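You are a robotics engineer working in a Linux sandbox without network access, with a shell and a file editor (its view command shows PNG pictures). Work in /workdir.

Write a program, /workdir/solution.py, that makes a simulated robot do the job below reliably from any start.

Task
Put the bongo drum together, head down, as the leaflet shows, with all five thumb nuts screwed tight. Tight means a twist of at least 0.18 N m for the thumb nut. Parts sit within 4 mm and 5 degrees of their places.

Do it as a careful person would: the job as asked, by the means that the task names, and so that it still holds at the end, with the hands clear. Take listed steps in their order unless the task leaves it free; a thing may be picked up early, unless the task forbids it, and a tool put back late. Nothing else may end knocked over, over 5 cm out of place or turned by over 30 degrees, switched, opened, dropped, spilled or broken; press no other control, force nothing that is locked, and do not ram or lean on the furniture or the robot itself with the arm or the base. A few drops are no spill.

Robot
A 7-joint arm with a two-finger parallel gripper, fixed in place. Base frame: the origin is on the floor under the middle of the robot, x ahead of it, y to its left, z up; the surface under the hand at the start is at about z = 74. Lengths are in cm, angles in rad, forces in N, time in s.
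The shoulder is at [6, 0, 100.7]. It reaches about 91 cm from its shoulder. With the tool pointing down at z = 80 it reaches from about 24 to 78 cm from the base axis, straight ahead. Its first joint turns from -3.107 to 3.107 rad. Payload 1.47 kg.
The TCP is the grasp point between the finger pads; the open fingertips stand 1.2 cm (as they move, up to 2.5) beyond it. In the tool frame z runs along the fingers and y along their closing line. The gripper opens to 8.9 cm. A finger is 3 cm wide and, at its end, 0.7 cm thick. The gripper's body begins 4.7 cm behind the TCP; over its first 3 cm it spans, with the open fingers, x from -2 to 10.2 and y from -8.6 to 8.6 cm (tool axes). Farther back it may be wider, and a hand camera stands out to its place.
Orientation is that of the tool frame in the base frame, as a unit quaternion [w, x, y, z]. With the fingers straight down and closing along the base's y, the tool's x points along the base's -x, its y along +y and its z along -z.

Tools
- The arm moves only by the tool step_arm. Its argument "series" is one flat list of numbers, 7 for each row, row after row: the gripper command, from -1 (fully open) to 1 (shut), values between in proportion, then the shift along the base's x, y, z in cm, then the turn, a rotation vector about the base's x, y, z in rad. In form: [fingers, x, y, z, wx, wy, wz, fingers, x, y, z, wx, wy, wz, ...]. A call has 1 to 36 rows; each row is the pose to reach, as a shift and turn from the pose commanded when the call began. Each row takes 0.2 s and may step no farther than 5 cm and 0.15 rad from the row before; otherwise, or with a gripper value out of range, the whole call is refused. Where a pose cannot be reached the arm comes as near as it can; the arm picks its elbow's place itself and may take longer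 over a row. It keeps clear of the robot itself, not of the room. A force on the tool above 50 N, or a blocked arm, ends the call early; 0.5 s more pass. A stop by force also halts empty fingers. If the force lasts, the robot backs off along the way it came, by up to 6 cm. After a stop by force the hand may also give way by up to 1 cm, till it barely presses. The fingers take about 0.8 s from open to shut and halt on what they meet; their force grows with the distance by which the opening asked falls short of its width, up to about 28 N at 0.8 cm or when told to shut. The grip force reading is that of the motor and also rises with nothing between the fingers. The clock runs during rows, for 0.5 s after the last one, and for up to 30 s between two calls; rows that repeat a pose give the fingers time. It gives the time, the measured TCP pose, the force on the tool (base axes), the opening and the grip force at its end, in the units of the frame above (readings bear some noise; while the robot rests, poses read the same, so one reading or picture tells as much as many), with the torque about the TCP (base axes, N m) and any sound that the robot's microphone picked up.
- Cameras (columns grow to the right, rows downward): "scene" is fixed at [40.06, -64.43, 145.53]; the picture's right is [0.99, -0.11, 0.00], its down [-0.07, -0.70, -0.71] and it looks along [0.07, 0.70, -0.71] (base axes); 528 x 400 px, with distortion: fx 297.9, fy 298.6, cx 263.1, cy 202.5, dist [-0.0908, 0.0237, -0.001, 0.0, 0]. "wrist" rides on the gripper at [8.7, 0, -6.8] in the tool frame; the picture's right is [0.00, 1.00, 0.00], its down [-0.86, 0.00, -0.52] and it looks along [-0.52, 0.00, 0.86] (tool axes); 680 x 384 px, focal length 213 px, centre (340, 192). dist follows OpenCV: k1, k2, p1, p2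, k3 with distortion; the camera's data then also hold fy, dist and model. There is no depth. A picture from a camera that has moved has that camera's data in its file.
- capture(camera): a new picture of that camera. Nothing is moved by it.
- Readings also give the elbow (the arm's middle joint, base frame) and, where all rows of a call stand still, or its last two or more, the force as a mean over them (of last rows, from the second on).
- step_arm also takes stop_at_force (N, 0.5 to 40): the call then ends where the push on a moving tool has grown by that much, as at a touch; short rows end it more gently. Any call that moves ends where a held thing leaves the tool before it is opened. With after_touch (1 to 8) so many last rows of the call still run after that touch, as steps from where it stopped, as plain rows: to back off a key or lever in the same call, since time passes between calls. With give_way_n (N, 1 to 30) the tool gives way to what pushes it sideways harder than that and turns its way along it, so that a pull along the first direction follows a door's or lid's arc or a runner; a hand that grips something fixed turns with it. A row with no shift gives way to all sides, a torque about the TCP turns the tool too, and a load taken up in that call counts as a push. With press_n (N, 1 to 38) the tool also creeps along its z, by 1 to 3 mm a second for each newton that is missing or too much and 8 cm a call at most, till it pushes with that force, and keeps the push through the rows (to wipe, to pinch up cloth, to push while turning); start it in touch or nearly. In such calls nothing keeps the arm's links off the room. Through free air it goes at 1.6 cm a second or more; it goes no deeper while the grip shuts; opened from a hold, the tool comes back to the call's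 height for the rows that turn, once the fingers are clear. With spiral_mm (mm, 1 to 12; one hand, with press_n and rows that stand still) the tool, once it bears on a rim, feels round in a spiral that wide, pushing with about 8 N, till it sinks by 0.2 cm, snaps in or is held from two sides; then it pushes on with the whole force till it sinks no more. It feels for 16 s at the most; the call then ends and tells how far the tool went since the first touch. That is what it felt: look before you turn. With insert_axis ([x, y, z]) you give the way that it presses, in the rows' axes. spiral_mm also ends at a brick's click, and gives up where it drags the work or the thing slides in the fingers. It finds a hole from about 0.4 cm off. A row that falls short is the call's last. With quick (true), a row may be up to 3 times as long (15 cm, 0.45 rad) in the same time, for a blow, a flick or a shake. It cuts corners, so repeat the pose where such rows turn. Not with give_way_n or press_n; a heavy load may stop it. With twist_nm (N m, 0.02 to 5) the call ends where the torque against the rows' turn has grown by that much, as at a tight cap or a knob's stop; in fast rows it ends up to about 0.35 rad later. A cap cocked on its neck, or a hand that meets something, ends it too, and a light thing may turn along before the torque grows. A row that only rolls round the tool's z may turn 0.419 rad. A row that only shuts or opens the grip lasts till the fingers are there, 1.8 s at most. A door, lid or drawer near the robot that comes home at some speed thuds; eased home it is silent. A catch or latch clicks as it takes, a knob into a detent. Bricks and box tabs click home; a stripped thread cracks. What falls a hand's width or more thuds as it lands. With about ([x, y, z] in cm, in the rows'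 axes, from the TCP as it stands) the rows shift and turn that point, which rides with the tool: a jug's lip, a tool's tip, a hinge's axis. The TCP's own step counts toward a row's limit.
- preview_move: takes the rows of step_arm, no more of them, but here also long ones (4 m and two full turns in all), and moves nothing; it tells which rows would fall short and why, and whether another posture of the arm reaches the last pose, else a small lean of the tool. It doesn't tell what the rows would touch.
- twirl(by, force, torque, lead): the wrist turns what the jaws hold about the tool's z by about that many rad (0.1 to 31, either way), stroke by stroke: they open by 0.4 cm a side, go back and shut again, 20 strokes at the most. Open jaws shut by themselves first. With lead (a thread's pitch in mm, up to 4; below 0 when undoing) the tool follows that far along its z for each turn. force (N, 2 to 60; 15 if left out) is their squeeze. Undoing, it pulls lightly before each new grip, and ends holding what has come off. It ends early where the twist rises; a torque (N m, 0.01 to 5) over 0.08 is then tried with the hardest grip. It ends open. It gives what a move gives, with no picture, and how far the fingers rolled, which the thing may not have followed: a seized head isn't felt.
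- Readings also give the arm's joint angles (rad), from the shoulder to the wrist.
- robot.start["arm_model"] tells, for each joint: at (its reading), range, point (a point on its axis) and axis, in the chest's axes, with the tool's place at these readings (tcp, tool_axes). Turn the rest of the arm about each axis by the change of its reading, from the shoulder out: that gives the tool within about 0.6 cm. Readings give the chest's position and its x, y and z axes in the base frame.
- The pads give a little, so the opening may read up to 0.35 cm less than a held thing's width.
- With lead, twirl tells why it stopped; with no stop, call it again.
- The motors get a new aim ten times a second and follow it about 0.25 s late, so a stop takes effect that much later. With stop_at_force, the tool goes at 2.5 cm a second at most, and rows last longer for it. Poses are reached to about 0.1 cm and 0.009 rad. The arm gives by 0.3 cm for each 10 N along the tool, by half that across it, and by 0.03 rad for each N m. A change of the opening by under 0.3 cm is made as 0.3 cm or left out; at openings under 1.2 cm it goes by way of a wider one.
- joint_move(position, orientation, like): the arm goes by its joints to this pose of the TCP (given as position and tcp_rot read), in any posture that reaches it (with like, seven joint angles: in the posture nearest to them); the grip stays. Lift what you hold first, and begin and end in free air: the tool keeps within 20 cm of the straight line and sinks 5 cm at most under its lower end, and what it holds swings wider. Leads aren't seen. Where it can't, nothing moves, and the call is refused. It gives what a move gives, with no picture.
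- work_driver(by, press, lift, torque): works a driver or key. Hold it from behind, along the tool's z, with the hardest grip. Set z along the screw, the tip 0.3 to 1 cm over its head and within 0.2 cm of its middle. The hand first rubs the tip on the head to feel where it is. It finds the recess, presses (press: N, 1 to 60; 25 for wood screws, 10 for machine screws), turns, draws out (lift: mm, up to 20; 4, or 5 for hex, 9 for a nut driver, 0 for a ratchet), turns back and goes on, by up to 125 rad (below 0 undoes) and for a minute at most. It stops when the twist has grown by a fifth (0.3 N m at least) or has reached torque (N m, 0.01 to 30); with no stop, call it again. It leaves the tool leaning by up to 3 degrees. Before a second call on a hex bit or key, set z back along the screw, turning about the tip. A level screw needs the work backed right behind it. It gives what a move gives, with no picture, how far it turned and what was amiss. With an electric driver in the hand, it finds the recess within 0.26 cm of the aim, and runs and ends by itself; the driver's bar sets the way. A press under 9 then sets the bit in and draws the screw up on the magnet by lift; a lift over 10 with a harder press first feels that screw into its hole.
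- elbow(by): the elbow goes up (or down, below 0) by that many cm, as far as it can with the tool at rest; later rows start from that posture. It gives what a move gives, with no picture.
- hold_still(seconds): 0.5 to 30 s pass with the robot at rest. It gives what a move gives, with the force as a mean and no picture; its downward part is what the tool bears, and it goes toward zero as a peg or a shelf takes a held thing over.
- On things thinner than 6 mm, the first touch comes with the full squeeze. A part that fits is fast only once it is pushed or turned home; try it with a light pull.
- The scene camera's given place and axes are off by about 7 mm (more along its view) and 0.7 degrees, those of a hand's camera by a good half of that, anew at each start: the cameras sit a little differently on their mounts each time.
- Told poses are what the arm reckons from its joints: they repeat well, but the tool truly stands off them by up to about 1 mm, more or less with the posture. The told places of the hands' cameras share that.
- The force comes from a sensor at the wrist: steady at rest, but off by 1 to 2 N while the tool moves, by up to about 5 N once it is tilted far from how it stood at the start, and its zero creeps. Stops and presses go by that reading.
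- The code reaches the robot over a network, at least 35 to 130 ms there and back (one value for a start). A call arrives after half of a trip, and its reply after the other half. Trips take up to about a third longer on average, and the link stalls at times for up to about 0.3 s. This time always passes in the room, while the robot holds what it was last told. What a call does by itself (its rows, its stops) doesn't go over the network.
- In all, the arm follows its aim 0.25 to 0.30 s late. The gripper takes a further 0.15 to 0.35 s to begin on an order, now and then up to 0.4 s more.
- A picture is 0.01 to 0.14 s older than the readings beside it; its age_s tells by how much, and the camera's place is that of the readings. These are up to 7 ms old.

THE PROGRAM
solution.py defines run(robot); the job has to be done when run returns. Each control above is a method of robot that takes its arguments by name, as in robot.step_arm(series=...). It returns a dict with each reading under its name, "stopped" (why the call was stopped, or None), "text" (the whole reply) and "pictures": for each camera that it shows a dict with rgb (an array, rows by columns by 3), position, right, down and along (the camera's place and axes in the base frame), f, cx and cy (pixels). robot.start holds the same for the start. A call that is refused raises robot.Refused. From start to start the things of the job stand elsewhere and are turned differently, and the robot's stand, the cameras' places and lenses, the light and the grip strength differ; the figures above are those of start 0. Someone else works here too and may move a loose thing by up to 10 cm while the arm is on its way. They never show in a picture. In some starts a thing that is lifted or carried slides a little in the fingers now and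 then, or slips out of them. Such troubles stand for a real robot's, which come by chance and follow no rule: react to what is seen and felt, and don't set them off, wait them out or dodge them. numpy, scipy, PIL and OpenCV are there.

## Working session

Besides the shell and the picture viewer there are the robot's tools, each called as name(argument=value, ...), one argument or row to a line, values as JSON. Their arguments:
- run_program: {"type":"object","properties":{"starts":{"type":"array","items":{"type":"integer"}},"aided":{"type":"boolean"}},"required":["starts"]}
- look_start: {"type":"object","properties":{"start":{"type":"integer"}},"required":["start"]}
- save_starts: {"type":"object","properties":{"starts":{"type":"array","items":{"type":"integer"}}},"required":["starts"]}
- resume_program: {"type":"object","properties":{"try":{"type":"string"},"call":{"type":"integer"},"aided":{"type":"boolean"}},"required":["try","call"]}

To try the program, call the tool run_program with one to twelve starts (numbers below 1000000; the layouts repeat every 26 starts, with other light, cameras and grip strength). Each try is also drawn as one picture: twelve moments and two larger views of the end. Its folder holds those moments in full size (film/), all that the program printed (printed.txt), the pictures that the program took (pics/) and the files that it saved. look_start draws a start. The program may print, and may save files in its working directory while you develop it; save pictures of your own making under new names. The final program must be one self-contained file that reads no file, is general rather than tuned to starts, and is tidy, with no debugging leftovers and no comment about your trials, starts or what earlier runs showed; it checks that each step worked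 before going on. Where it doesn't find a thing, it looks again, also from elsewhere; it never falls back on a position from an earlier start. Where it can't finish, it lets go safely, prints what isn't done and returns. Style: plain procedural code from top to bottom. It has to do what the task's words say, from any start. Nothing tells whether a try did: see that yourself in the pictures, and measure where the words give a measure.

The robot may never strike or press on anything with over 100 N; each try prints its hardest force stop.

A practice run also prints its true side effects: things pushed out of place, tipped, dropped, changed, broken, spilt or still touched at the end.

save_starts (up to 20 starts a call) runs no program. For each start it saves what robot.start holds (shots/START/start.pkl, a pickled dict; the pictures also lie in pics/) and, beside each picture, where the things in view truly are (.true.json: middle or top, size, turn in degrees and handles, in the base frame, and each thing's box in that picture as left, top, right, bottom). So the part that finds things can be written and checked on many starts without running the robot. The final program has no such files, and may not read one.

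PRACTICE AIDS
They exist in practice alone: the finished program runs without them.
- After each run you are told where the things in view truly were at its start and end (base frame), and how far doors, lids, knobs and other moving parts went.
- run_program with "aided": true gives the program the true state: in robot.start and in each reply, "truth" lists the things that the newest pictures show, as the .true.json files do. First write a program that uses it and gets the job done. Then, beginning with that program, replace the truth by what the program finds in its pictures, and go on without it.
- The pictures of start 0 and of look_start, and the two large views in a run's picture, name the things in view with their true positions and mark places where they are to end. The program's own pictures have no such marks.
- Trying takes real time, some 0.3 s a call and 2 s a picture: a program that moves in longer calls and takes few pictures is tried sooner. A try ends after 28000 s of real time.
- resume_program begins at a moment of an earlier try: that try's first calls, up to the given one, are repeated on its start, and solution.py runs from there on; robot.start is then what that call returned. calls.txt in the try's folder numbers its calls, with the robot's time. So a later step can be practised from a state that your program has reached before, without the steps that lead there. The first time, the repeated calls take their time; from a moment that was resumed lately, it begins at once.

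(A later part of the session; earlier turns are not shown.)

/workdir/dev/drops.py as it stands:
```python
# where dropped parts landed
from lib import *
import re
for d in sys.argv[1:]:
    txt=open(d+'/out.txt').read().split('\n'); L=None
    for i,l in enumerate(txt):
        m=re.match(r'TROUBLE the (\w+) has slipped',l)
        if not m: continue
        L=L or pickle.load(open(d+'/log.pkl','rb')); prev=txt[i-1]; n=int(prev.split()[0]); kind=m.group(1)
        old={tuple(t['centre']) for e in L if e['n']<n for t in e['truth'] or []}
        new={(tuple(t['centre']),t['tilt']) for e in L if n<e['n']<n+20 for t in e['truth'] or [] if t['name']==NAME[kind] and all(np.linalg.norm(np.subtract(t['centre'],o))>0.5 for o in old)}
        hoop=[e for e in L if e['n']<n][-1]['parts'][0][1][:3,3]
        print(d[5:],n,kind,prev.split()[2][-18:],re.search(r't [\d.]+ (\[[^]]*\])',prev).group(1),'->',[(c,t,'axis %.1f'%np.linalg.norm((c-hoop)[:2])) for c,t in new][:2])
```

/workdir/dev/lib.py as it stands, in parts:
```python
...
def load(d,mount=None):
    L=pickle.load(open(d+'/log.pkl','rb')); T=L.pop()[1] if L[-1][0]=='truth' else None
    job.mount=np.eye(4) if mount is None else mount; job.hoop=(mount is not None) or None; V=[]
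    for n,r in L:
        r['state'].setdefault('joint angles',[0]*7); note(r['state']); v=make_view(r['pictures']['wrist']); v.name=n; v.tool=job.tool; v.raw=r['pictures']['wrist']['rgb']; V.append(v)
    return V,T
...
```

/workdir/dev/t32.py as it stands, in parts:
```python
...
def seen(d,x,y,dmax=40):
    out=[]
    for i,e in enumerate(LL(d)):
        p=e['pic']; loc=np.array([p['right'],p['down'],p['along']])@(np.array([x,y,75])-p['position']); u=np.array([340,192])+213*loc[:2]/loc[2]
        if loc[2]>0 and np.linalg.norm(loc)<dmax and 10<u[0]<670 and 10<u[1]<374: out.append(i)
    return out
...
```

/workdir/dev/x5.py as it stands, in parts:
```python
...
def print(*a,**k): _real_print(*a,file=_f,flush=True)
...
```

run_program(
  starts=[27,32,36,26,28,29,30,34,35,39,50,71],
  aided=true,
)

```text
start 27: the program ran to its end; ended at 2296 s after 1089 calls; force stops 0; side effects: bongo head was dropped, not set down; picture: runs/023_start27/film.png
truly, at the start (base frame, cm): drum hoop middle [32.8, 34.9, 82.4], turned -138.0 degrees; drum head middle [12.3, 50.4, 74.9], turned -38.0 degrees; drum shell middle [29.2, 74.7, 80.2], turned 179.0 degrees; bottom ring middle [63.2, 22.2, 74.9], turned -44.0 degrees; lug spacer middle [45.6, 5.8, 74.4], turned -161.0 degrees; lug spacer middle [43.1, 2.2, 74.4], turned 157.0 degrees; lug spacer middle [50.9, 1.2, 74.4], turned -179.0 degrees; lug spacer middle [53.5, 11.0, 74.4], turned 146.0 degrees; lug spacer middle [63.7, -3.3, 74.4], turned -6.0 degrees; thumb nut middle [43.6, 13.3, 74.7], turned 123.0 degrees; thumb nut middle [60.9, -12.4, 74.7], turned -140.0 degrees; thumb nut middle [51.9, 41.8, 74.7], turned 6.0 degrees; thumb nut middle [68.4, 2.0, 74.7], turned 52.0 degrees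; thumb nut middle [59.2, 3.3, 74.7], turned 15.0 degrees; leaflet middle [61.4, 57.6, 87.3], turned -41.0 degrees
truly, at the end (base frame, cm): drum hoop middle [32.8, 34.9, 82.4], turned -138.0 degrees; drum head middle [28.8, 39.2, 82.2], turned -107.0 degrees; drum shell middle [29.2, 74.7, 80.2], turned 179.0 degrees; bottom ring middle [63.2, 22.2, 74.9], turned -44.0 degrees; lug spacer middle [45.6, 5.8, 74.4], turned -161.0 degrees; lug spacer middle [43.1, 2.2, 74.4], turned 157.0 degrees; lug spacer middle [50.9, 1.2, 74.4], turned -179.0 degrees; lug spacer middle [53.5, 11.0, 74.4], turned 146.0 degrees; lug spacer middle [63.7, -3.3, 74.4], turned -6.0 degrees; thumb nut middle [43.6, 13.3, 74.7], turned 123.0 degrees; thumb nut middle [60.9, -12.4, 74.7], turned -140.0 degrees; thumb nut middle [68.4, 2.0, 74.7], turned 52.0 degrees; thumb nut middle [59.2, 3.3, 74.7], turned 15.0 degrees; plain castor middle [77.1, -14.2, 78.2], turned -45.0 degrees
gave up at head

start 32: the program ran to its end; ended at 627 s after 256 calls; force stops 0; side effects: none; picture: runs/023_start32/film.png
truly, at the start (base frame, cm): drum hoop middle [46.4, -4.4, 82.4], turned -31.0 degrees; drum head middle [29.7, 25.2, 74.9], turned -160.0 degrees; drum shell middle [61.6, 24.7, 80.2], turned -109.0 degrees; bottom ring middle [48.8, -35.0, 74.9], turned 88.0 degrees; lug spacer middle [23.7, -16.0, 74.4], turned -80.0 degrees; lug spacer middle [25.5, -3.0, 74.4], turned -46.0 degrees; lug spacer middle [33.5, -39.8, 74.4], turned -24.0 degrees; lug spacer middle [23.8, -45.5, 74.4], turned 175.0 degrees; lug spacer middle [34.0, -33.5, 74.4], turned 73.0 degrees; thumb nut middle [28.9, -43.1, 74.7], turned 3.0 degrees; thumb nut middle [32.4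, -26.4, 74.7], turned -142.0 degrees; thumb nut middle [35.8, -51.0, 74.7], turned 91.0 degrees; thumb nut middle [29.8, -60.8, 74.7], turned 131.0 degrees; thumb nut middle [29.2, -36.2, 74.7], turned 176.0 degrees; plain castor middle [34.5, -69.6, 78.2], turned -90.0 degrees; braked castor middle [43.5, -70.1, 78.2], turned -90.0 degrees
truly, at the end (base frame, cm): drum hoop middle [46.4, -4.4, 82.4], turned -31.0 degrees; drum head middle [44.7, -5.1, 76.0], turned 150.0 degrees; drum shell middle [61.6, 24.7, 80.2], turned -109.0 degrees; bottom ring middle [48.8, -35.0, 74.9], turned 88.0 degrees; lug spacer middle [23.7, -16.0, 74.4], turned -80.0 degrees; lug spacer middle [25.5, -3.0, 74.4], turned -46.0 degrees; thumb nut middle [28.9, -43.1, 74.7], turned 3.0 degrees; thumb nut middle [32.4, -26.4, 74.7], turned -142.0 degrees; thumb nut middle [35.8, -51.0, 74.7], turned 91.0 degrees; thumb nut middle [29.8, -60.8, 74.7], turned 131.0 degrees; thumb nut middle [29.2, -36.2, 74.7], turned 176.0 degrees; leaflet middle [77.2, -12.0, 87.3], turned -90.0 degrees
truly, parts that move: card box lid flap turns from 90 (shut) to 0 (open) degrees: 0 at the start, 0 to 0 on the way, 0 at the end
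gave up at head

start 36: the program ran to its end; ended at 2890 s after 1288 calls; force stops 0; side effects: bongo nut0 was dropped, not set down; bongo nut2 was dropped, not set down; picture: runs/023_start36/film.png
truly, at the start (base frame, cm): drum hoop middle [17.7, 50.4, 82.4], turned -178.0 degrees; drum head middle [-8.2, 35.1, 74.9], turned 110.0 degrees; drum shell middle [-6.1, 56.6, 80.2], turned 4.0 degrees; bottom ring middle [44.5, 53.5, 74.9], turned 0.0 degrees; lug spacer middle [60.2, 42.1, 74.4], turned -44.0 degrees; lug spacer middle [27.1, 34.0, 74.4], turned 166.0 degrees; lug spacer middle [49.3, 35.1, 74.4], turned -135.0 degrees; lug spacer middle [37.1, 39.1, 74.4], turned -172.0 degrees; lug spacer middle [59.0, 29.9, 74.4], turned 147.0 degrees; thumb nut middle [13.2, 30.1, 74.7], turned 173.0 degrees; thumb nut middle [68.1, 41.5, 74.7], turned -54.0 degrees; thumb nut middle [44.0, 32.7, 74.7], turned -146.0 degrees; thumb nut middle [50.3, 29.4, 74.7], turned -24.0 degrees; thumb nut middle [63.1, 55.3, 74.7], turned -110.0 degrees
truly, at the end (base frame, cm): drum hoop middle [17.7, 50.4, 82.4], turned -178.0 degrees; drum head middle [17.6, 51.2, 75.5], turned -20.0 degrees; drum shell middle [17.6, 51.2, 81.1], turned 9.0 degrees; bottom ring middle [17.0, 52.0, 87.1], turned 38.0 degrees; lug spacer middle [34.2, 47.7, 74.4], turned -60.0 degrees; lug spacer middle [27.1, 34.0, 74.4], turned 166.0 degrees; lug spacer middle [31.2, 41.8, 74.4], turned 74.0 degrees; lug spacer middle [26.8, 57.4, 74.4], turned -172.0 degrees; lug spacer middle [14.3, 67.4, 74.9], turned -18.0 degrees; thumb nut middle [40.2, 32.8, 74.7], turned -116.0 degrees; thumb nut middle [68.1, 41.5, 74.7], turned -54.0 degrees; thumb nut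 middle [37.0, 39.0, 75.3], turned 125.0 degrees; thumb nut middle [50.3, 29.4, 74.7], turned -24.0 degrees; thumb nut middle [63.1, 55.3, 74.7], turned -110.0 degrees; leaflet middle [28.3, 79.5, 87.3], turned -4.0 degrees
n0 n0 s0 s0 n0 n0 n0 n0 s0 s0 n0 n0 n0 n0 s0 sNone n0 nNone n0 n0 s0

start 26: the program ran to its end; ended at 2759 s after 1163 calls; force stops 0; side effects: bongo nut4 was dropped, not set down; bongo nut2 was dropped, not set down; bongo nut0 was dropped, not set down; picture: runs/023_start26/film.png
truly, at the start (base frame, cm): drum hoop middle [46.5, 30.3, 82.4], turned 48.0 degrees; drum head middle [18.1, 39.5, 74.9], turned -50.0 degrees; drum shell middle [32.4, 53.4, 80.2], turned -39.0 degrees; bottom ring middle [66.9, 15.9, 74.9], turned -46.0 degrees; lug spacer middle [40.5, 8.1, 74.4], turned 71.0 degrees; lug spacer middle [28.8, 25.6, 74.4], turned 65.0 degrees; lug spacer middle [31.3, 35.5, 74.4], turned 121.0 degrees; lug spacer middle [54.4, -4.0, 74.4], turned -122.0 degrees; thumb nut middle [26.0, 30.2, 74.7], turned -136.0 degrees; thumb nut middle [62.6, -7.3, 74.7], turned 9.0 degrees; thumb nut middle [54.9, 4.3, 74.7], turned -176.0 degrees; thumb nut middle [37.5, 13.3, 74.7], turned 92.0 degrees; thumb nut middle [47.3, 3.7, 74.7], turned -59.0 degrees; plain castor middle [80.6, -17.7, 78.2], turned -45.0 degrees; braked castor middle [87.4, -11.7, 78.2], turned -45.0 degrees
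truly, at the end (base frame, cm): 
n0 n0 sNone s0 n0 n0 n1 n0 s0 sNone n0 n0 n0 n0 s0

start 28: the program ran to its end; ended at 2814 s after 1271 calls; force stops 0; side effects: bongo nut4 on the floor; bongo nut2 was dropped, not set down; bongo nut1 was dropped, not set down; bongo nut4 was dropped, not set down; bongo nut0 was dropped, not set down; picture: runs/023_start28/film.png
truly, at the start (base frame, cm): drum hoop middle [23.0, 56.1, 82.4], turned 8.0 degrees; drum head middle [-4.2, 42.3, 74.9], turned 89.0 degrees; drum shell middle [-9.8, 68.8, 80.2], turned 10.0 degrees; bottom ring middle [52.4, 59.9, 74.9], turned 178.0 degrees; lug spacer middle [48.3, 41.1, 74.4], turned 69.0 degrees; lug spacer middle [24.2, 39.4, 74.4], turned 72.0 degrees; lug spacer middle [63.8, 33.2, 74.4], turned -107.0 degrees; lug spacer middle [30.3, 35.2, 74.4], turned -90.0 degrees; lug spacer middle [55.0, 41.3, 74.4], turned -8.0 degrees; thumb nut middle [31.7, 41.0, 74.7], turned 91.0 degrees; thumb nut middle [42.3, 45.0, 74.7], turned 165.0 degrees; thumb nut middle [60.3, 41.1, 74.7], turned 54.0 degrees; thumb nut middle [36.5, 36.2, 74.7], turned 150.0 degrees; thumb nut middle [43.7, 34.5, 74.7], turned 0.0 degrees
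truly, at the end (base frame, cm): drum hoop middle [23.0, 56.1, 82.4], turned 8.0 degrees; drum head middle [23.1, 55.4, 75.5], turned -27.0 degrees; drum shell middle [23.1, 55.4, 81.1], turned -4.0 degrees; bottom ring middle [22.6, 54.4, 87.1], turned 152.0 degrees; lug spacer middle [43.8, 34.5, 74.4], turned -38.0 degrees; lug spacer middle [24.2, 39.4, 74.4], turned 72.0 degrees; lug spacer middle [63.8, 33.2, 74.4], turned -107.0 degrees; lug spacer middle [31.9, 41.2, 74.4], turned -156.0 degrees; lug spacer middle [55.0, 41.3, 74.4], turned -8.0 degrees; thumb nut middle [6.3, 47.3, 74.7], turned -140.0 degrees; thumb nut middle [42.3, 41.3, 74.7], turned -83.0 degrees; thumb nut middle [12.4, 41.3, 74.7], turned -51.0 degrees; thumb nut middle [36.5, 36.2, 74.7], turned 150.0 degrees
n0 n0 s0 s0 nNone n0 n0 n0 s0 s0 n0 n0 n0 n0 s0 s0 n0 n0 n0

start 29: the program ran to its end; ended at 2649 s after 1163 calls; force stops 0; side effects: bongo nut1 was dropped, not set down; bongo nut0 was dropped, not set down; bongo nut4 was dropped, not set down; picture: runs/023_start29/film.png
truly, at the start (base frame, cm): drum hoop middle [13.5, 51.6, 82.4], turned 1.0 degrees; drum head middle [-12.8, 40.4, 74.9], turned 20.0 degrees; drum shell middle [-18.4, 64.9, 80.2], turned -90.0 degrees; bottom ring middle [40.0, 47.2, 74.9], turned -1.0 degrees; lug spacer middle [44.1, 27.7, 74.4], turned -16.0 degrees; lug spacer middle [20.6, 29.0, 74.4], turned 83.0 degrees; lug spacer middle [39.1, 28.9, 74.4], turned -40.0 degrees; lug spacer middle [2.9, 31.3, 74.4], turned -136.0 degrees; lug spacer middle [58.5, 38.2, 74.4], turned -6.0 degrees; thumb nut middle [30.0, 24.1, 74.7], turned -78.0 degrees; thumb nut middle [29.2, 32.0, 74.7], turned -90.0 degrees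; thumb nut middle [48.9, 61.8, 74.7], turned 94.0 degrees; thumb nut middle [8.6, 31.3, 74.7], turned -127.0 degrees; thumb nut middle [56.4, 50.9, 74.7], turned -137.0 degrees; leaflet middle [14.6, 76.6, 87.3], turned -7.0 degrees
truly, at the end (base frame, cm): 
n0 n0 s0 s0 n0 nNone n0 n0 s0 s0 n0 n0 n0 n0 s0 s0

start 30: the program ran to its end; ended at 2765 s after 1258 calls; force stops 0; side effects: bongo nut1 on the floor; bongo nut0 was dropped, not set down; bongo nut1 was dropped, not set down; bongo nut3 was dropped, not set down; picture: runs/023_start30/film.png
truly, at the start (base frame, cm): drum hoop middle [48.8, -11.3, 82.4], turned 94.0 degrees; drum head middle [28.7, 15.1, 74.9], turned -143.0 degrees; drum shell middle [52.9, 19.5, 80.2], turned -88.0 degrees; bottom ring middle [48.5, -35.5, 74.9], turned -90.0 degrees; lug spacer middle [31.8, -17.2, 74.4], turned 18.0 degrees; lug spacer middle [23.0, -1.8, 74.4], turned -86.0 degrees; lug spacer middle [30.6, -57.6, 74.4], turned 168.0 degrees; lug spacer middle [23.0, -28.4, 74.4], turned 12.0 degrees; lug spacer middle [33.0, -38.3, 74.4], turned -134.0 degrees; thumb nut middle [23.4, -22.9, 74.7], turned 97.0 degrees; thumb nut middle [34.2, -4.9, 74.7], turned -172.0 degrees; thumb nut middle [34.1, -30.2, 74.7], turned 145.0 degrees; thumb nut middle [30.1, -43.6, 74.7], turned -130.0 degrees; thumb nut middle [24.9, -9.3, 74.7], turned -97.0 degrees
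truly, at the end (base frame, cm): 
n0 n0 sNone s0 n0 nNone n0 n0 s0 s0 n0 nNone n0 n0 s0 s0 n0 n0 nNone

start 34: the program ran to its end; ended at 2849 s after 1264 calls; force stops 0; side effects: bongo spacer0 on the floor; bongo nut0 was dropped, not set down; picture: runs/023_start34/film.png
truly, at the start (base frame, cm): drum hoop middle [11.0, 62.0, 82.4], turned -102.0 degrees; drum head middle [-19.5, 47.2, 74.9], turned -5.0 degrees; drum shell middle [-18.7, 68.3, 80.2], turned -85.0 degrees; bottom ring middle [41.7, 62.5, 74.9], turned -91.0 degrees; lug spacer middle [-5.6, 39.5, 74.4], turned -140.0 degrees; lug spacer middle [26.3, 53.6, 74.4], turned 108.0 degrees; lug spacer middle [39.1, 41.1, 74.4], turned -112.0 degrees; lug spacer middle [50.0, 36.1, 74.4], turned -104.0 degrees; lug spacer middle [51.9, 46.6, 74.4], turned 50.0 degrees; thumb nut middle [22.1, 44.5, 74.7], turned -149.0 degrees; thumb nut middle [60.2, 55.6, 74.7], turned 34.0 degrees; thumb nut middle [34.1, 40.4, 74.7], turned 107.0 degrees; thumb nut middle [42.4, 48.1, 74.7], turned -89.0 degrees; thumb nut middle [7.6, 41.3, 74.7], turned -75.0 degrees
truly, at the end (base frame, cm): drum hoop middle [10.6, 57.6, 82.4], turned -106.0 degrees; drum head middle [9.8, 57.8, 75.5], turned 9.0 degrees; drum shell middle [9.8, 57.8, 81.1], turned -35.0 degrees; bottom ring middle [10.5, 58.7, 87.1], turned -34.0 degrees; lug spacer middle [20.0, 41.2, 74.4], turned -173.0 degrees; lug spacer middle [39.1, 41.1, 74.4], turned -112.0 degrees; lug spacer middle [37.8, 43.4, 74.4], turned -58.0 degrees; lug spacer middle [25.9, 93.6, 74.9], turned -4.0 degrees; thumb nut middle [26.0, 44.2, 74.7], turned 157.0 degrees; thumb nut middle [60.2, 55.6, 74.7], turned 34.0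 degrees; thumb nut middle [34.1, 40.4, 74.7], turned 107.0 degrees; thumb nut middle [42.4, 48.1, 74.7], turned -89.0 degrees; thumb nut middle [7.6, 41.3, 74.7], turned -75.0 degrees
n0 n0 s0 s0 n0 n0 n0 n0 s0 sNone n0 n0 n0 n0 s0 s0 n0 n0 n0 n0 s0 s0

start 35: the program ran to its end; ended at 2298 s after 1067 calls; force stops 0; side effects: bongo nut1 was dropped, not set down; bongo nut3 was dropped, not set down; bongo nut4 was dropped, not set down; picture: runs/023_start35/film.png
truly, at the start (base frame, cm): drum hoop middle [24.0, 52.8, 82.4], turned 0.0 degrees; drum head middle [-2.1, 45.9, 74.9], turned -40.0 degrees; drum shell middle [-7.5, 70.5, 80.2], turned 179.0 degrees; bottom ring middle [61.8, 56.7, 74.9], turned 177.0 degrees; lug spacer middle [38.6, 33.6, 74.4], turned -107.0 degrees; lug spacer middle [31.0, 30.9, 74.4], turned 164.0 degrees; lug spacer middle [42.7, 60.1, 74.4], turned -14.0 degrees; lug spacer middle [42.8, 48.8, 74.4], turned -66.0 degrees; lug spacer middle [58.0, 41.6, 74.4], turned 0.0 degrees; thumb nut middle [39.2, 38.1, 74.7], turned 162.0 degrees; thumb nut middle [31.0, 67.6, 74.7], turned 98.0 degrees; thumb nut middle [29.9, 37.2, 74.7], turned -54.0 degrees; thumb nut middle [39.1, 55.9, 74.7], turned 93.0 degrees; thumb nut middle [70.3, 41.1, 74.7], turned 155.0 degrees
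truly, at the end (base frame, cm): drum hoop middle [24.0, 52.9, 82.4], turned 0.0 degrees; drum head middle [23.9, 52.0, 75.5], turned -27.0 degrees; drum shell middle [23.8, 52.0, 81.1], turned -170.0 degrees; bottom ring middle [24.5, 51.2, 87.1], turned -144.0 degrees; lug spacer middle [38.6, 33.6, 74.4], turned -107.0 degrees; lug spacer middle [9.5, 16.6, 5.0], turned 178.0 degrees; lug spacer middle [42.7, 60.1, 74.4], turned -14.0 degrees; lug spacer middle [42.8, 48.8, 74.4], turned -66.0 degrees; lug spacer middle [44.7, 42.0, 74.4], turned -130.0 degrees; thumb nut middle [39.2, 38.1, 74.7], turned 162.0 degrees; thumb nut middle [18.3, 52.6, 88.8], turned -7.0 degrees; thumb nut middle [21.3, 53.8, 75.6], turned 2.0 degrees; thumb nut middle [5.6, 48.1, 74.7], turned -117.0 degrees
nNone n0 s0 sNone n0 n0 nNone n0 s0 s0 nNone

start 39: the program ran to its end; ended at 2768 s after 1254 calls; force stops 0; side effects: bongo nut3 was dropped, not set down; bongo nut4 was dropped, not set down; bongo nut1 was dropped, not set down; picture: runs/023_start39/film.png
truly, at the start (base frame, cm): drum hoop middle [12.4, 56.2, 82.4], turned -1.0 degrees; drum head middle [-9.5, 46.8, 74.9], turned 0.0 degrees; drum shell middle [-10.6, 66.4, 80.2], turned -103.0 degrees; bottom ring middle [40.5, 63.5, 74.9], turned 0.0 degrees; lug spacer middle [63.9, 47.2, 74.4], turned -89.0 degrees; lug spacer middle [57.8, 50.6, 74.4], turned -161.0 degrees; lug spacer middle [8.5, 41.9, 74.4], turned -10.0 degrees; lug spacer middle [35.1, 44.1, 74.4], turned -46.0 degrees; lug spacer middle [56.2, 68.8, 74.4], turned 72.0 degrees; thumb nut middle [26.8, 46.4, 74.7], turned 1.0 degrees; thumb nut middle [39.8, 47.5, 74.7], turned -11.0 degrees; thumb nut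 middle [25.0, 69.9, 74.7], turned 93.0 degrees; thumb nut middle [45.7, 49.6, 74.7], turned 3.0 degrees; thumb nut middle [50.9, 47.1, 74.7], turned -165.0 degrees
truly, at the end (base frame, cm): drum hoop middle [12.4, 56.2, 82.4], turned -1.0 degrees; drum head middle [12.2, 55.4, 75.5], turned 93.0 degrees; drum shell middle [12.2, 55.3, 81.1], turned -141.0 degrees; bottom ring middle [12.3, 56.4, 87.1], turned -2.0 degrees; lug spacer middle [63.9, 47.2, 74.4], turned -89.0 degrees; lug spacer middle [41.4, 47.3, 74.4], turned -129.0 degrees; lug spacer middle [8.5, 41.9, 74.4], turned -10.0 degrees; lug spacer middle [35.1, 44.1, 74.4], turned -124.0 degrees; lug spacer middle [56.2, 68.8, 74.4], turned 72.0 degrees; thumb nut middle [26.8, 46.4, 74.7], turned 1.0 degrees; thumb nut middle [10.8, 48.9, 88.8], turned 101.0 degrees; thumb nut middle [25.0, 69.9, 74.7], turned 93.0 degrees; thumb nut middle [32.4, 50.3, 74.7], turned 161.0 degrees; plain castor middle [74.5, 49.5, 78.2], turned 0.0 degrees
n0 n0 s0 s0 n0 nNone n0 n0 s0 s0 n0 nNone nNone n0 s0 s0

start 50: the program ran to its end; ended at 2853 s after 1272 calls; force stops 0; side effects: bongo nut2 was dropped, not set down; bongo nut1 was dropped, not set down; picture: runs/023_start50/film.png
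truly, at the start (base frame, cm): drum hoop middle [3.7, 54.2, 82.4], turned 172.0 degrees; drum head middle [-22.1, 33.8, 74.9], turned 116.0 degrees; drum shell middle [-22.1, 58.6, 80.2], turned -5.0 degrees; bottom ring middle [35.4, 54.4, 74.9], turned 2.0 degrees; lug spacer middle [-0.5, 25.3, 74.4], turned 21.0 degrees; lug spacer middle [4.3, 38.4, 74.4], turned -107.0 degrees; lug spacer middle [33.1, 31.4, 74.4], turned -150.0 degrees; lug spacer middle [22.0, 29.5, 74.4], turned -100.0 degrees; lug spacer middle [54.5, 38.3, 74.4], turned -172.0 degrees; thumb nut middle [49.6, 32.3, 74.7], turned -137.0 degrees; thumb nut middle [14.9, 38.2, 74.7], turned 84.0 degrees; thumb nut middle [29.6, 36.4, 74.7], turned 21.0 degrees; thumb nut middle [42.0, 34.3, 74.7], turned -143.0 degrees; thumb nut middle [58.7, 44.5, 74.7], turned -144.0 degrees
truly, at the end (base frame, cm): 
n0 nNone s0 s0 n0 n0 n0 n0 s0 s0 n0 n0 n0 nNone s0 sNone

start 71: the program ran to its end; ended at 260 s after 128 calls; force stops 0; side effects: none; picture: runs/023_start71/film.png
truly, at the start (base frame, cm): drum hoop middle [59.5, 31.5, 82.4], turned -39.0 degrees; drum head middle [24.5, 39.7, 74.9], turned 127.0 degrees; drum shell middle [41.0, 52.6, 80.2], turned 59.0 degrees; bottom ring middle [88.0, 6.7, 74.9], turned -102.0 degrees; lug spacer middle [43.3, 25.0, 74.4], turned -121.0 degrees; lug spacer middle [37.0, 31.4, 74.4], turned -79.0 degrees; lug spacer middle [37.8, 23.8, 74.4], turned -54.0 degrees; lug spacer middle [72.0, -4.7, 74.4], turned 84.0 degrees; lug spacer middle [75.2, -16.4, 74.4], turned 9.0 degrees; thumb nut middle [55.6, 11.5, 74.7], turned -117.0 degrees; thumb nut middle [60.6, 8.8, 74.7], turned -39.0 degrees; thumb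 nut middle [71.7, 18.1, 74.7], turned -122.0 degrees; thumb nut middle [49.2, 8.1, 74.7], turned 97.0 degrees; thumb nut middle [50.6, 17.2, 74.7], turned -94.0 degrees
truly, at the end (base frame, cm): drum hoop middle [54.8, 31.0, 82.4], turned -44.0 degrees; drum head middle [54.2, 30.5, 75.5], turned -147.0 degrees; drum shell middle [54.1, 30.6, 81.1], turned 40.0 degrees; bottom ring middle [88.0, 6.7, 74.9], turned -102.0 degrees; lug spacer middle [43.3, 25.0, 74.4], turned -121.0 degrees; lug spacer middle [37.0, 31.4, 74.4], turned -79.0 degrees; lug spacer middle [37.8, 23.8, 74.4], turned -54.0 degrees; lug spacer middle [72.0, -4.7, 74.4], turned 84.0 degrees; lug spacer middle [75.2, -16.4, 74.4], turned 9.0 degrees; thumb nut middle [55.6, 11.5, 74.7], turned -117.0 degrees; thumb nut middle [60.6, 8.8, 74.7], turned -39.0 degrees; thumb nut middle [71.7, 18.1, 74.7], turned -122.0 degrees; thumb nut middle [49.2, 8.1, 74.7], turned 97.0 degrees; thumb nut middle [50.6, 17.2, 74.7], turned -94.0 degrees; leaflet middle [74.7, 54.5, 87.3], turned -41.0 degrees
gave up at shell
```

```bash
cd /workdir
for s in 71 32 27; do echo "== $s"; grep -E "DROP|RESULT|SHIFT|TROUBLE" runs/023_start$s/out.txt | cut -c1-170 | head -32; done
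```

```text
== 71
TROUBLE the head isn't where it was ng>fetch>take>close_on>confirm
RESULT big head 1
SHIFT shell 8.5
TROUBLE the drum isn't where it was tep>fit_big_part>bring>line_up
TROUBLE there's no clear place for the shell recover>set_down
TROUBLE there's no clear place for the shell recover>set_down
TROUBLE there's no clear place for the shell recover>set_down
TROUBLE there's no clear place for the shell recover>set_down
TROUBLE there's no clear place for the shell recover>set_down
TROUBLE there's no clear place for the shell recover>set_down
TROUBLE there's no clear place for the shell recover>set_down
TROUBLE there's no clear place for the shell recover>set_down
TROUBLE there's no clear place for the shell recover>set_down
TROUBLE there's no clear place for the shell recover>set_down
TROUBLE there's no clear place for the shell recover>set_down
RESULT big shell None
TROUBLE there's no clear place for the shell withdraw>set_down
== 32
DROP head share 0 at [29.87 25.06 93.36] axis 34.2
TROUBLE the head has slipped from the fingers t>bring>carry>set_fingers>note
DROP head share 0.4 at [40.58 14.74 93.34] axis 20.6
TROUBLE the head has slipped from the fingers t>bring>carry>set_fingers>note
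DROP head share 0.7 at [45.17  0.71 93.3 ] axis 5.9
TROUBLE the head has slipped from the fingers t_big_part>feel_down>move>note
TROUBLE there's no way to take the head >fetch>take>close_on>plan_grip
TROUBLE there's no way to take the head >fetch>take>close_on>plan_grip
TROUBLE there's no way to take the head >fetch>take>close_on>plan_grip
TROUBLE there's no way to take the head >fetch>take>close_on>plan_grip
TROUBLE there's no way to take the head >fetch>take>close_on>plan_grip
TROUBLE there's no way to take the head >fetch>take>close_on>plan_grip
TROUBLE there's no way to take the head >fetch>take>close_on>plan_grip
TROUBLE there's no way to take the head >fetch>take>close_on>plan_grip
TROUBLE there's no way to take the head >fetch>take>close_on>plan_grip
RESULT big head None
== 27
DROP head share 0 at [12.32 50.34 93.44] axis 24.9
TROUBLE the head has slipped from the fingers t>bring>carry>set_fingers>note
DROP head share 0.4 at [22.8  45.33 93.24] axis 13.7
TROUBLE the head has slipped from the fingers t>bring>carry>set_fingers>note
DROP head share 0.7 at [29.76 39.13 93.28] axis 4.5
TROUBLE the head has slipped from the fingers t>bring>carry>set_fingers>note
TROUBLE no loose head is to be seen ig_part>bring>fetch>next_loose
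TROUBLE no loose head is to be seen ig_part>bring>fetch>next_loose
TROUBLE no loose head is to be seen ig_part>bring>fetch>next_loose
TROUBLE no loose head is to be seen ig_part>bring>fetch>next_loose
TROUBLE no loose head is to be seen ig_part>bring>fetch>next_loose
TROUBLE no loose head is to be seen ig_part>bring>fetch>next_loose
TROUBLE no loose head is to be seen ig_part>bring>fetch>next_loose
TROUBLE no loose head is to be seen ig_part>bring>fetch>next_loose
TROUBLE no loose head is to be seen ig_part>bring>fetch>next_loose
RESULT big head None
```

```bash
cd /workdir; for s in 36 26 28 29 30 34 35 39 50; do echo "== $s"; grep -E "SHIFT|RESULT big" runs/023_start$s/out.txt | tr '\n' ';'; echo; grep -E "DROP|RESULT|trouble" runs/023_start$s/out.txt | awk '/DROP/{buf=$0; next} /trouble/{buf=buf" |"$0; next} /RESULT/{ if ($0 !~ /big/ && $NF!="0") print buf " => " $NF}' | cut -c1-260; done
```

```text
== 36
RESULT big head 0;SHIFT shell 3.4;RESULT big shell 2;RESULT big ring 0;
DROP spacer share 0.74 at [19.61 59.32 93.29] axis 8.3 |   trouble: the fingers met something over the spacer |   trouble: the fingers met something over the spacer |   trouble: the fingers met something over the spacer |   trouble: the fingers met something o
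DROP nut share 0 at [43.98 32.8  93.27] axis 32.2 |   trouble: LOST => None
== 26
SHIFT head 3.9;RESULT big head 2;RESULT big shell 0;RESULT big ring 0;
DROP spacer share 0.51 at [35.34 36.29 93.32] axis 13.5 |   trouble: there's no way to take the spacer |   trouble: there's no way to take the spacer |   trouble: there's no way to take the spacer |   trouble: there's no way to take the spacer => None
DROP nut share 0.32 at [52.8  14.77 93.34] axis 16.0 |   trouble: the nut has slipped from the fingers => 1
DROP spacer share 0.59 at [42.37 29.16 93.28] axis 4.8 |   trouble: there's no way to take the spacer |   trouble: there's no way to take the spacer |   trouble: there's no way to take the spacer |   trouble: there's no way to take the spacer => None
== 28
RESULT big head 1;RESULT big shell 0;SHIFT ring 4.1;RESULT big ring 1;
DROP nut share 0.21 at [41.44 41.18 93.25] axis 23.1 |   trouble: LOST => None
== 29
SHIFT head 3.7;RESULT big head 1;RESULT big shell 0;RESULT big ring 1;
DROP nut share 0.65 at [28.3  53.3  93.31] axis 14.9 |   trouble: LOST => None
== 30
RESULT big head 0;SHIFT shell 5.6;RESULT big shell 1;RESULT big ring 0;
DROP spacer share 0 at [ 32.96 -38.14  93.28] axis 31.7 |   trouble: there's no way to take the spacer |   trouble: there's no way to take the spacer |   trouble: there's no way to take the spacer |   trouble: there's no way to take the spacer => None
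DROP nut share 0 at [ 29.93 -43.46  93.29] axis 37.7 |   trouble: LOST => None
DROP nut share 0 at [35.45 -4.87 93.29] axis 15.6 |   trouble: LOST => None
DROP nut share 0.68 at [ 53.66 -14.84  93.33] axis 5.4 |   trouble: LOST => None
== 34
RESULT big head 0;RESULT big shell 0;SHIFT ring 8.9;RESULT big ring 1;
DROP spacer share 0.78 at [21.3  61.11 93.33] axis 11.8 |   trouble: the fingers missed the spacer |   trouble: LOST => None
== 35
SHIFT head 4.0;RESULT big head 1;RESULT big shell 0;RESULT big ring 0;
DROP nut share 0.64 at [22.47 52.67 93.23] axis 1.6 |   trouble: LOST => None
DROP spacer share 0 at [31.06 30.83 93.28] axis 22.4 |   trouble: there's no way to take the spacer |   trouble: LOST => None
DROP nut share 0.69 at [21.52 54.27 93.33] axis 3.3 |   trouble: LOST => None
DROP nut share 0.84 at [18.21 52.11 93.31] axis 5.7 |   trouble: LOST => None
== 39
RESULT big head 0;SHIFT shell 8.0;RESULT big shell 1;RESULT big ring 0;
DROP nut share 0.16 at [30.85 50.07 93.33] axis 19.3 |   trouble: LOST => None
DROP nut share 0.84 at [10.75 48.96 93.27] axis 6.6 |   trouble: LOST => None
DROP nut share 0.83 at [12.66 49.88 93.25] axis 5.5 |   trouble: LOST => None
== 50
SHIFT head 4.8;RESULT big head 2;RESULT big shell 0;RESULT big ring 0;
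DROP nut share 0.76 at [ 7.11 59.85 93.31] axis 5.9 |   trouble: LOST => None
DROP nut share 0.55 at [16.64 55.81 93.29] axis 13.0 |   trouble: the fingers met something over the nut |   trouble: the fingers met something over the nut |   trouble: the fingers met something over the nut |   trouble: the fingers met something over the nut
DROP spacer share 0.24 at [19.77 50.24 93.33] axis 16.8 |   trouble: there's no way to take the spacer |   trouble: there's no way to take the spacer |   trouble: there's no way to take the spacer |   trouble: there's no way to take the spacer => None
```

```bash
cd /workdir; cat dev/t32.py | head -30; cat dev/pics.py; cat > dev/t51.py <<'E'
# where the dropped part truly lay, for each failed recovery
import pickle,sys,re,numpy as np
np.set_printoptions(suppress=True,precision=1)
for s in sys.argv[2:]:
    d=f'../runs/{sys.argv[1]}_start{s}'; L=pickle.load(open(d+'/log.pkl','rb')); pics=[]; drop=None
    for ln in open(d+'/out.txt'):
        m=re.match(r'(\d+) PIC (\d+)',ln)
        if m: pics.append(int(m[2]))
        if ln.startswith('DROP'): drop=ln.strip(); before=pics[-1]; pics=[]; tr=[]; hoop=None
        if 'trouble:' in ln and drop: tr.append(ln.strip()[9:30])
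        if ln.startswith('RESULT') and 'big' not in ln and 'None' in ln:
            kind=ln.split()[1]; known=[p[:2,3] for k,p in L[pics[0]]['parts'] if k==kind]; hoop=L[pics[0]]['parts'][0][1][:2,3]; seen={}
            for i in pics:
                for t in L[i]['truth'] or []:
                    c=np.array(t.get('centre',t.get('middle')))
                    if kind in t['name'] and all(np.linalg.norm(c[:2]-k)>0.8 for k in known): seen.setdefault(tuple(c.round(0)),[c,0,i,t.get('size')])[1]+=1
            print(s,drop[5:30],'pics',pics[0],pics[-1],set(tr))
            for c,n,i,sz in seen.values(): print('      ',c,'seen',n,'first',i,'axis %.1f'%np.linalg.norm(c[:2]-hoop),'r %.0f'%np.hypot(c[0]-6,c[1]),sz)
E
cd dev; python t51.py 023 36 26 28 29 30 34 35 39 50
```

```text
# blob candidates + stance scores
from lib import *
from pics import view_of
import functools
@functools.lru_cache(2)
def LL(d): return pickle.load(open('runs/'+d+'/log.pkl','rb'))
def VV(d,idx):
    V=[]
    for i in idx:
        e=dict(LL(d)[i]); e['pic']=dict(e['pic'],rgb=cv2.imdecode(e['pic']['rgb'],1)); V.append(view_of(e)); V[-1].i=i
    return V
def seen(d,x,y,dmax=40):
    out=[]
    for i,e in enumerate(LL(d)):
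        p=e['pic']; loc=np.array([p['right'],p['down'],p['along']])@(np.array([x,y,75])-p['position']); u=np.array([340,192])+213*loc[:2]/loc[2]
        if loc[2]>0 and np.linalg.norm(loc)<dmax and 10<u[0]<670 and 10<u[1]<374: out.append(i)
    return out
if __name__=='__main__':
    print(seen('017_start2',63.7,32.7,50))
    ims=[]
    for i in seen('017_start2',63.7,32.7,48)[-21:]:
        v=VV('017_start2',[i])[0]; px,loc=project(v,np.array([[63.7,32.7,74.8]]))
        im=cv2.getRectSubPix(v.raw[:,:,::-1].copy(),(50,50),tuple(map(float,px[0]))); im=cv2.resize(im,None,fx=4,fy=4,interpolation=cv2.INTER_CUBIC)[::-1,::-1].copy()
        cv2.putText(im,'%d d%.0f'%(i,np.linalg.norm(loc)),(3,15),0,0.5,(0,255,255)); ims.append(im)
    mont(ims+[ims[0]*0]*(21-len(ims)),7,'pics/a.png')
from lib import *
def loadrun(d):
    L=pickle.load(open(d+'/log.pkl','rb'))
    for e in L: e['pic']['rgb']=cv2.imdecode(e['pic']['rgb'],1)
    return L
def view_of(e,mount=None):
    job.mount=e['mount'] if mount is None else mount; job.calibrated=True; e['state'].setdefault('joint angles',[0]*7); note(e['state']); v=make_view(e['pic']); v.raw=e['pic']['rgb']; v.tool=job.tool; return v
if __name__=='__main__':
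    L=loadrun(sys.argv[1]); ims=[]; sc=float(sys.argv[4]); crop=[int(x) for x in sys.argv[5].split(',')] if len(sys.argv)>5 else (0,680,0,384)
    for i in map(int,sys.argv[2].split(',')):
        e=L[i]; v=view_of(e,L[-1]['mount']); im=draw(v,[SimpleNamespace(pose=p,edges=E) for k,p,E in e['fits']],sc,mask=len(sys.argv)>6)[::-1,::-1]
        im=im[int(crop[2]*sc):int(crop[3]*sc),int(crop[0]*sc):int(crop[1]*sc)][::-1,::-1].copy(); cv2.putText(im,str(i),(5,25),0,0.7,(0,255,255),2); ims.append(im)
    mont(ims,int(sys.argv[3]),'pics/a.png')
36 spacer share 0.74 at [19. pics 253 284 {'the fingers met somet'}
       [14.3 67.4 74.9] seen 32 first 253 axis 16.5 r 68 [2.0, 2.0, 0.9]
36 nut share 0 at [43.98 32. pics 296 337 {'LOST'}
       [36.2 39.6 74.7] seen 9 first 296 axis 21.9 r 50 [2.8, 2.8, 1.5]
       [37.  39.  75.3] seen 33 first 305 axis 22.9 r 50 [2.8, 2.8, 1.5]
26 spacer share 0.51 at [35. pics 112 139 {"there's no way to tak"}
       [36.4 26.3 74.4] seen 28 first 112 axis 11.3 r 40 [2.0, 2.0, 0.9]
26 spacer share 0.59 at [42. pics 232 275 {"there's no way to tak"}
       [46.1 29.9 75.3] seen 44 first 232 axis 1.0 r 50 [2.0, 2.0, 0.9]
28 nut share 0.21 at [41.44  pics 139 175 {'LOST'}
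       [24.4  0.8  0.7] seen 37 first 139 axis 54.5 r 18 [2.8, 2.8, 1.5]
29 nut share 0.65 at [28.3   pics 142 175 {'LOST'}
30 spacer share 0 at [ 32.96 pics 98 125 {"there's no way to tak"}
       [ 37.5 -29.3  74.9] seen 28 first 98 axis 21.8 r 43 [2.0, 2.0, 0.9]
30 nut share 0 at [ 29.93 -4 pics 150 188 {'LOST'}
30 nut share 0 at [35.45 -4. pics 270 308 {'LOST'}
30 nut share 0.68 at [ 53.66 pics 390 428 {'LOST'}
34 spacer share 0.78 at [21. pics 195 261 {'the fingers missed th', 'LOST'}
       [20.9 60.7 74.9] seen 67 first 195 axis 11.3 r 63 [2.0, 2.0, 0.9]
35 nut share 0.64 at [22.47  pics 81 117 {'LOST'}
       [21.4 53.7 75.6] seen 37 first 81 axis 3.1 r 56 [2.8, 2.8, 1.5]
35 spacer share 0 at [31.06  pics 144 217 {'LOST', "there's no way to tak"}
       [ 9.5 16.6  5. ] seen 74 first 144 axis 38.3 r 17 [2.0, 2.0, 0.9]
35 nut share 0.69 at [21.52  pics 238 274 {'LOST'}
       [24.5 56.1 75.6] seen 37 first 238 axis 4.1 r 59 [2.8, 2.8, 1.5]
       [21.3 53.8 75.6] seen 37 first 238 axis 3.2 r 56 [2.8, 2.8, 1.5]
35 nut share 0.84 at [18.21  pics 341 377 {'LOST'}
       [24.5 56.1 75.6] seen 37 first 341 axis 4.1 r 59 [2.8, 2.8, 1.5]
       [18.3 52.6 88.8] seen 37 first 341 axis 5.7 r 54 [2.8, 2.8, 1.5]
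39 nut share 0.16 at [30.85  pics 121 176 {'LOST'}
       [52.6 69.9 78.7] seen 1 first 129 axis 42.9 r 84 [2.8, 2.8, 1.5]
       [32.3 50.3 74.7] seen 7 first 130 axis 20.6 r 57 [2.8, 2.8, 1.5]
       [33.4 50.9 74.7] seen 5 first 137 axis 21.6 r 58 [2.8, 2.8, 1.5]
       [33.4 51.  78.8] seen 1 first 142 axis 21.6 r 58 [2.8, 2.8, 1.5]
       [34.5 44.5 74.7] seen 34 first 143 axis 24.7 r 53 [2.8, 2.8, 1.5]
39 nut share 0.84 at [10.75  pics 267 300 {'LOST'}
       [10.8 49.  88.8] seen 34 first 267 axis 6.5 r 49 [2.8, 2.8, 1.5]
39 nut share 0.83 at [12.66  pics 303 336 {'LOST'}
       [10.8 48.9 88.8] seen 34 first 303 axis 6.6 r 49 [2.8, 2.8, 1.5]
       [15.6 54.9 75.6] seen 34 first 303 axis 3.4 r 56 [2.8, 2.8, 1.5]
50 nut share 0.76 at [ 7.11  pics 92 124 {'LOST'}
       [ 6.8 60.  88.8] seen 33 first 92 axis 5.9 r 60 [2.8, 2.8, 1.5]
50 nut share 0.55 at [16.64  pics 291 322 {'the fingers met somet'}
50 spacer share 0.24 at [19. pics 339 380 {"there's no way to tak"}
```

```bash
cd /workdir
cat runs/01[5-9]_*/out.txt runs/02[01]_*/out.txt 2>/dev/null | grep "TROUBLE.*slipped" | awk '{print $3, $NF}' | sed 's/ .*>\([a-z_]*>[a-z_]*>[a-z_]*\)$/ \1/' | sort | uniq -c | sort -rn; cd dev; python drops.py ../runs/019_* ../runs/020_* | cut -c1-150 | head -40
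```

```text
      8 nut go_up>move>note
      6 spacer take>move>note
      4 ring take>move>note
      3 nut travel>move>note
      3 nut take>move>note
      2 spacer cross>move_joints>note
      2 ring go_up>move>note
      2 nut cross>move_joints>note
      2 nut carry>cross>note
      2 head go_up>move>note
      1 spacer go_up>move>note
ns/019_start0 309 nut g>carry>go_up>move [47.3, 3.68, 96.05] -> [((31.0, 1.2, 0.7), 180, 'axis 32.9')]
ns/019_start24 529 nut >cross>move_joints [57.32, 43.35, 96.01] -> [((57.3, 43.4, 74.7), 0, 'axis 55.5')]
ns/019_start4 131 ring g>carry>go_up>move [41.1, -35.47, 95.92] -> [((46.6, -35.6, 74.9), 0, 'axis 24.5')]
ns/019_start4 421 nut >cross>move_joints [28.29, -13.05, 98.72] -> [((27.1, -12.1, 74.7), 0, 'axis 22.7')]
ns/019_start8 138 ring ng>fetch>take>move [34.51, 62.8, 80.75] -> [((40.8, 62.6, 74.9), 0, 'axis 31.2')]
ns/019_start8 165 ring ng>fetch>take>move [33.53, 62.78, 80.73] -> [((40.0, 62.7, 74.9), 0, 'axis 30.3')]
ns/019_start9 173 spacer >cross>move_joints [37.49, 57.67, 96.12] -> [((60.4, 69.3, 74.4), 0, 'axis 40.3')]
ns/020_start37 60 head g>carry>go_up>move [29.4, 37.4, 96.68] -> []
ns/020_start38 122 ring ng>fetch>take>move [41.56, 60.55, 80.63] -> [((36.1, 63.3, 74.9), 0, 'axis 26.2')]
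ns/020_start38 150 ring ng>fetch>take>move [42.23, 60.45, 80.71] -> [((36.8, 63.2, 74.9), 0, 'axis 26.8')]
ns/020_start41 295 spacer ng>fetch>take>move [23.09, -46.66, 80.64] -> []
ns/020_start41 322 spacer ng>fetch>take>move [22.92, -46.53, 80.57] -> []
ns/020_start41 522 nut t_down>travel>move [44.45, -28.72, 90.06] -> [((50.1, -33.5, 74.7), 0, 'axis 29.3')]
ns/020_start42 62 head g>carry>go_up>move [26.85, 45.04, 96.71] -> []
ns/020_start42 394 nut ng>fetch>take>move [78.5, -6.22, 80.83] -> []
ns/020_start42 456 nut g>carry>go_up>move [42.46, 17.16, 90.6] -> []
ns/020_start45 182 spacer g>carry>go_up>move [36.95, 31.42, 89.28] -> [((37.8, 30.6, 74.4), 0, 'axis 18.4')]
ns/020_start45 207 spacer ng>fetch>take>move [71.87, -4.7, 80.61] -> []
ns/020_start48 302 nut ng>fetch>take>move [26.28, 34.37, 80.79] -> []
ns/020_start49 229 spacer >cross>move_joints [48.38, 49.11, 96.88] -> [((46.9, 49.9, 74.4), 0, 'axis 32.0')]
ns/020_start49 369 nut g>carry>go_up>move [43.67, 41.65, 92.01] -> []
ns/020_start49 534 nut g>carry>go_up>move [32.04, 41.34, 96.13] -> []
```

```bash
cd /workdir/dev; python - <<'E'
import pickle,numpy as np
for s,idx in ((29,(141,142,150,175)),(30,(149,150,188,270,308,428)),(50,(290,291,322,339))):
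    L=pickle.load(open(f'../runs/023_start{s}/log.pkl','rb'))
    for i in idx:
        print(s,i,[(t['name'][-3:],*np.round(t['centre']).astype(int).tolist()) for t in L[i]['truth'] or [] if ('nut' in t['name'] or (s==50 and i>330 and 'spacer' in t['name']))])
E
cd ..; for s in 29 30 50; do echo == $s; grep -E "TARGET|DROP|RESULT" runs/023_start$s/out.txt | grep -B3 "None" | cut -c1-90; done
```

```text
29 141 []
29 142 []
29 150 []
29 175 []
30 149 [('nut', 44, -28, 75), ('nut', 34, -5, 75), ('nut', 34, -30, 75), ('nut', 30, -44, 79), ('nut', 25, -9, 75)]
30 150 []
30 188 []
30 270 []
30 308 []
30 428 []
50 290 []
50 291 []
50 322 []
50 339 []
== 29
TARGET nut [43.73 35.68] axis 33.7
RESULT nut 0
DROP nut share 0.65 at [28.3  53.3  93.31] axis 14.9
RESULT nut None
== 30
TARGET standing spacer [ 37.46 -29.27] axis 21.8
TARGET standing spacer [ 37.47 -29.27] axis 21.7
TARGET standing spacer [ 37.5  -29.28] axis 21.7
RESULT spacer None
--
TARGET nut [ 30.01 -43.51] axis 37.7
RESULT nut 0
DROP nut share 0 at [ 29.93 -43.46  93.29] axis 37.7
RESULT nut None
--
TARGET nut [35.34 -4.85] axis 15.7
RESULT nut 0
DROP nut share 0 at [35.45 -4.87 93.29] axis 15.6
RESULT nut None
--
TARGET nut [ 44.04 -27.59] axis 17.3
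RESULT nut 0
DROP nut share 0.68 at [ 53.66 -14.84  93.33] axis 5.4
RESULT nut None
== 50
TARGET nut [21.14 46.25] axis 19.5
RESULT nut 0
DROP nut share 0.76 at [ 7.11 59.85 93.31] axis 5.9
RESULT nut None
--
TARGET nut [ 9.62 69.78] axis 15.9
TARGET nut [ 9.61 69.8 ] axis 15.9
TARGET nut [ 9.6  69.79] axis 15.9
RESULT nut None
--
TARGET standing spacer [-7.83 73.67] axis 21.9
TARGET standing spacer [-7.83 73.67] axis 21.9
TARGET standing spacer [-7.83 73.67] axis 21.9
RESULT spacer None
```

```bash
cd /workdir; ls runs/023_start30 | grep -v state | head; ls runs/023_start30/film; python - <<'E'
import cv2,glob,numpy as np
ims=[]
for s in (29,30):
    f=sorted(glob.glob(f'runs/023_start{s}/film/*'))
    ims+=[cv2.imread(x) for x in f if 'end' in x][:2]
print([i.shape for i in ims])
h=400; ims=[cv2.resize(i,(int(i.shape[1]*h/i.shape[0]),h)) for i in ims]
if ims:
    rows=[np.hstack(ims[:2]),np.hstack(ims[2:])]; w=min(r.shape[1] for r in rows); cv2.imwrite('pics/a.png',np.vstack([r[:,:w] for r in rows]))
E
```

```text
calls.txt
film
film.png
log.pkl
out.txt
pics
printed.txt
solution.py
00_0s.png
01_46s.png
02_129s.png
03_217s.png
04_358s.png
05_586s.png
06_942s.png
07_1186s.png
08_1460s.png
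09_1816s.png
10_2278s.png
11_2765s.png
[]
```

```bash
cd /workdir; python - <<'E'
import cv2,glob,numpy as np
ims=[cv2.imread(sorted(glob.glob(f'runs/023_start{s}/film/*'))[-1]) for s in (29,30)]
print([i.shape for i in ims]); cv2.imwrite('pics/a.png',np.vstack(ims))
E
```

```text
[(400, 640, 3), (400, 640, 3)]
```

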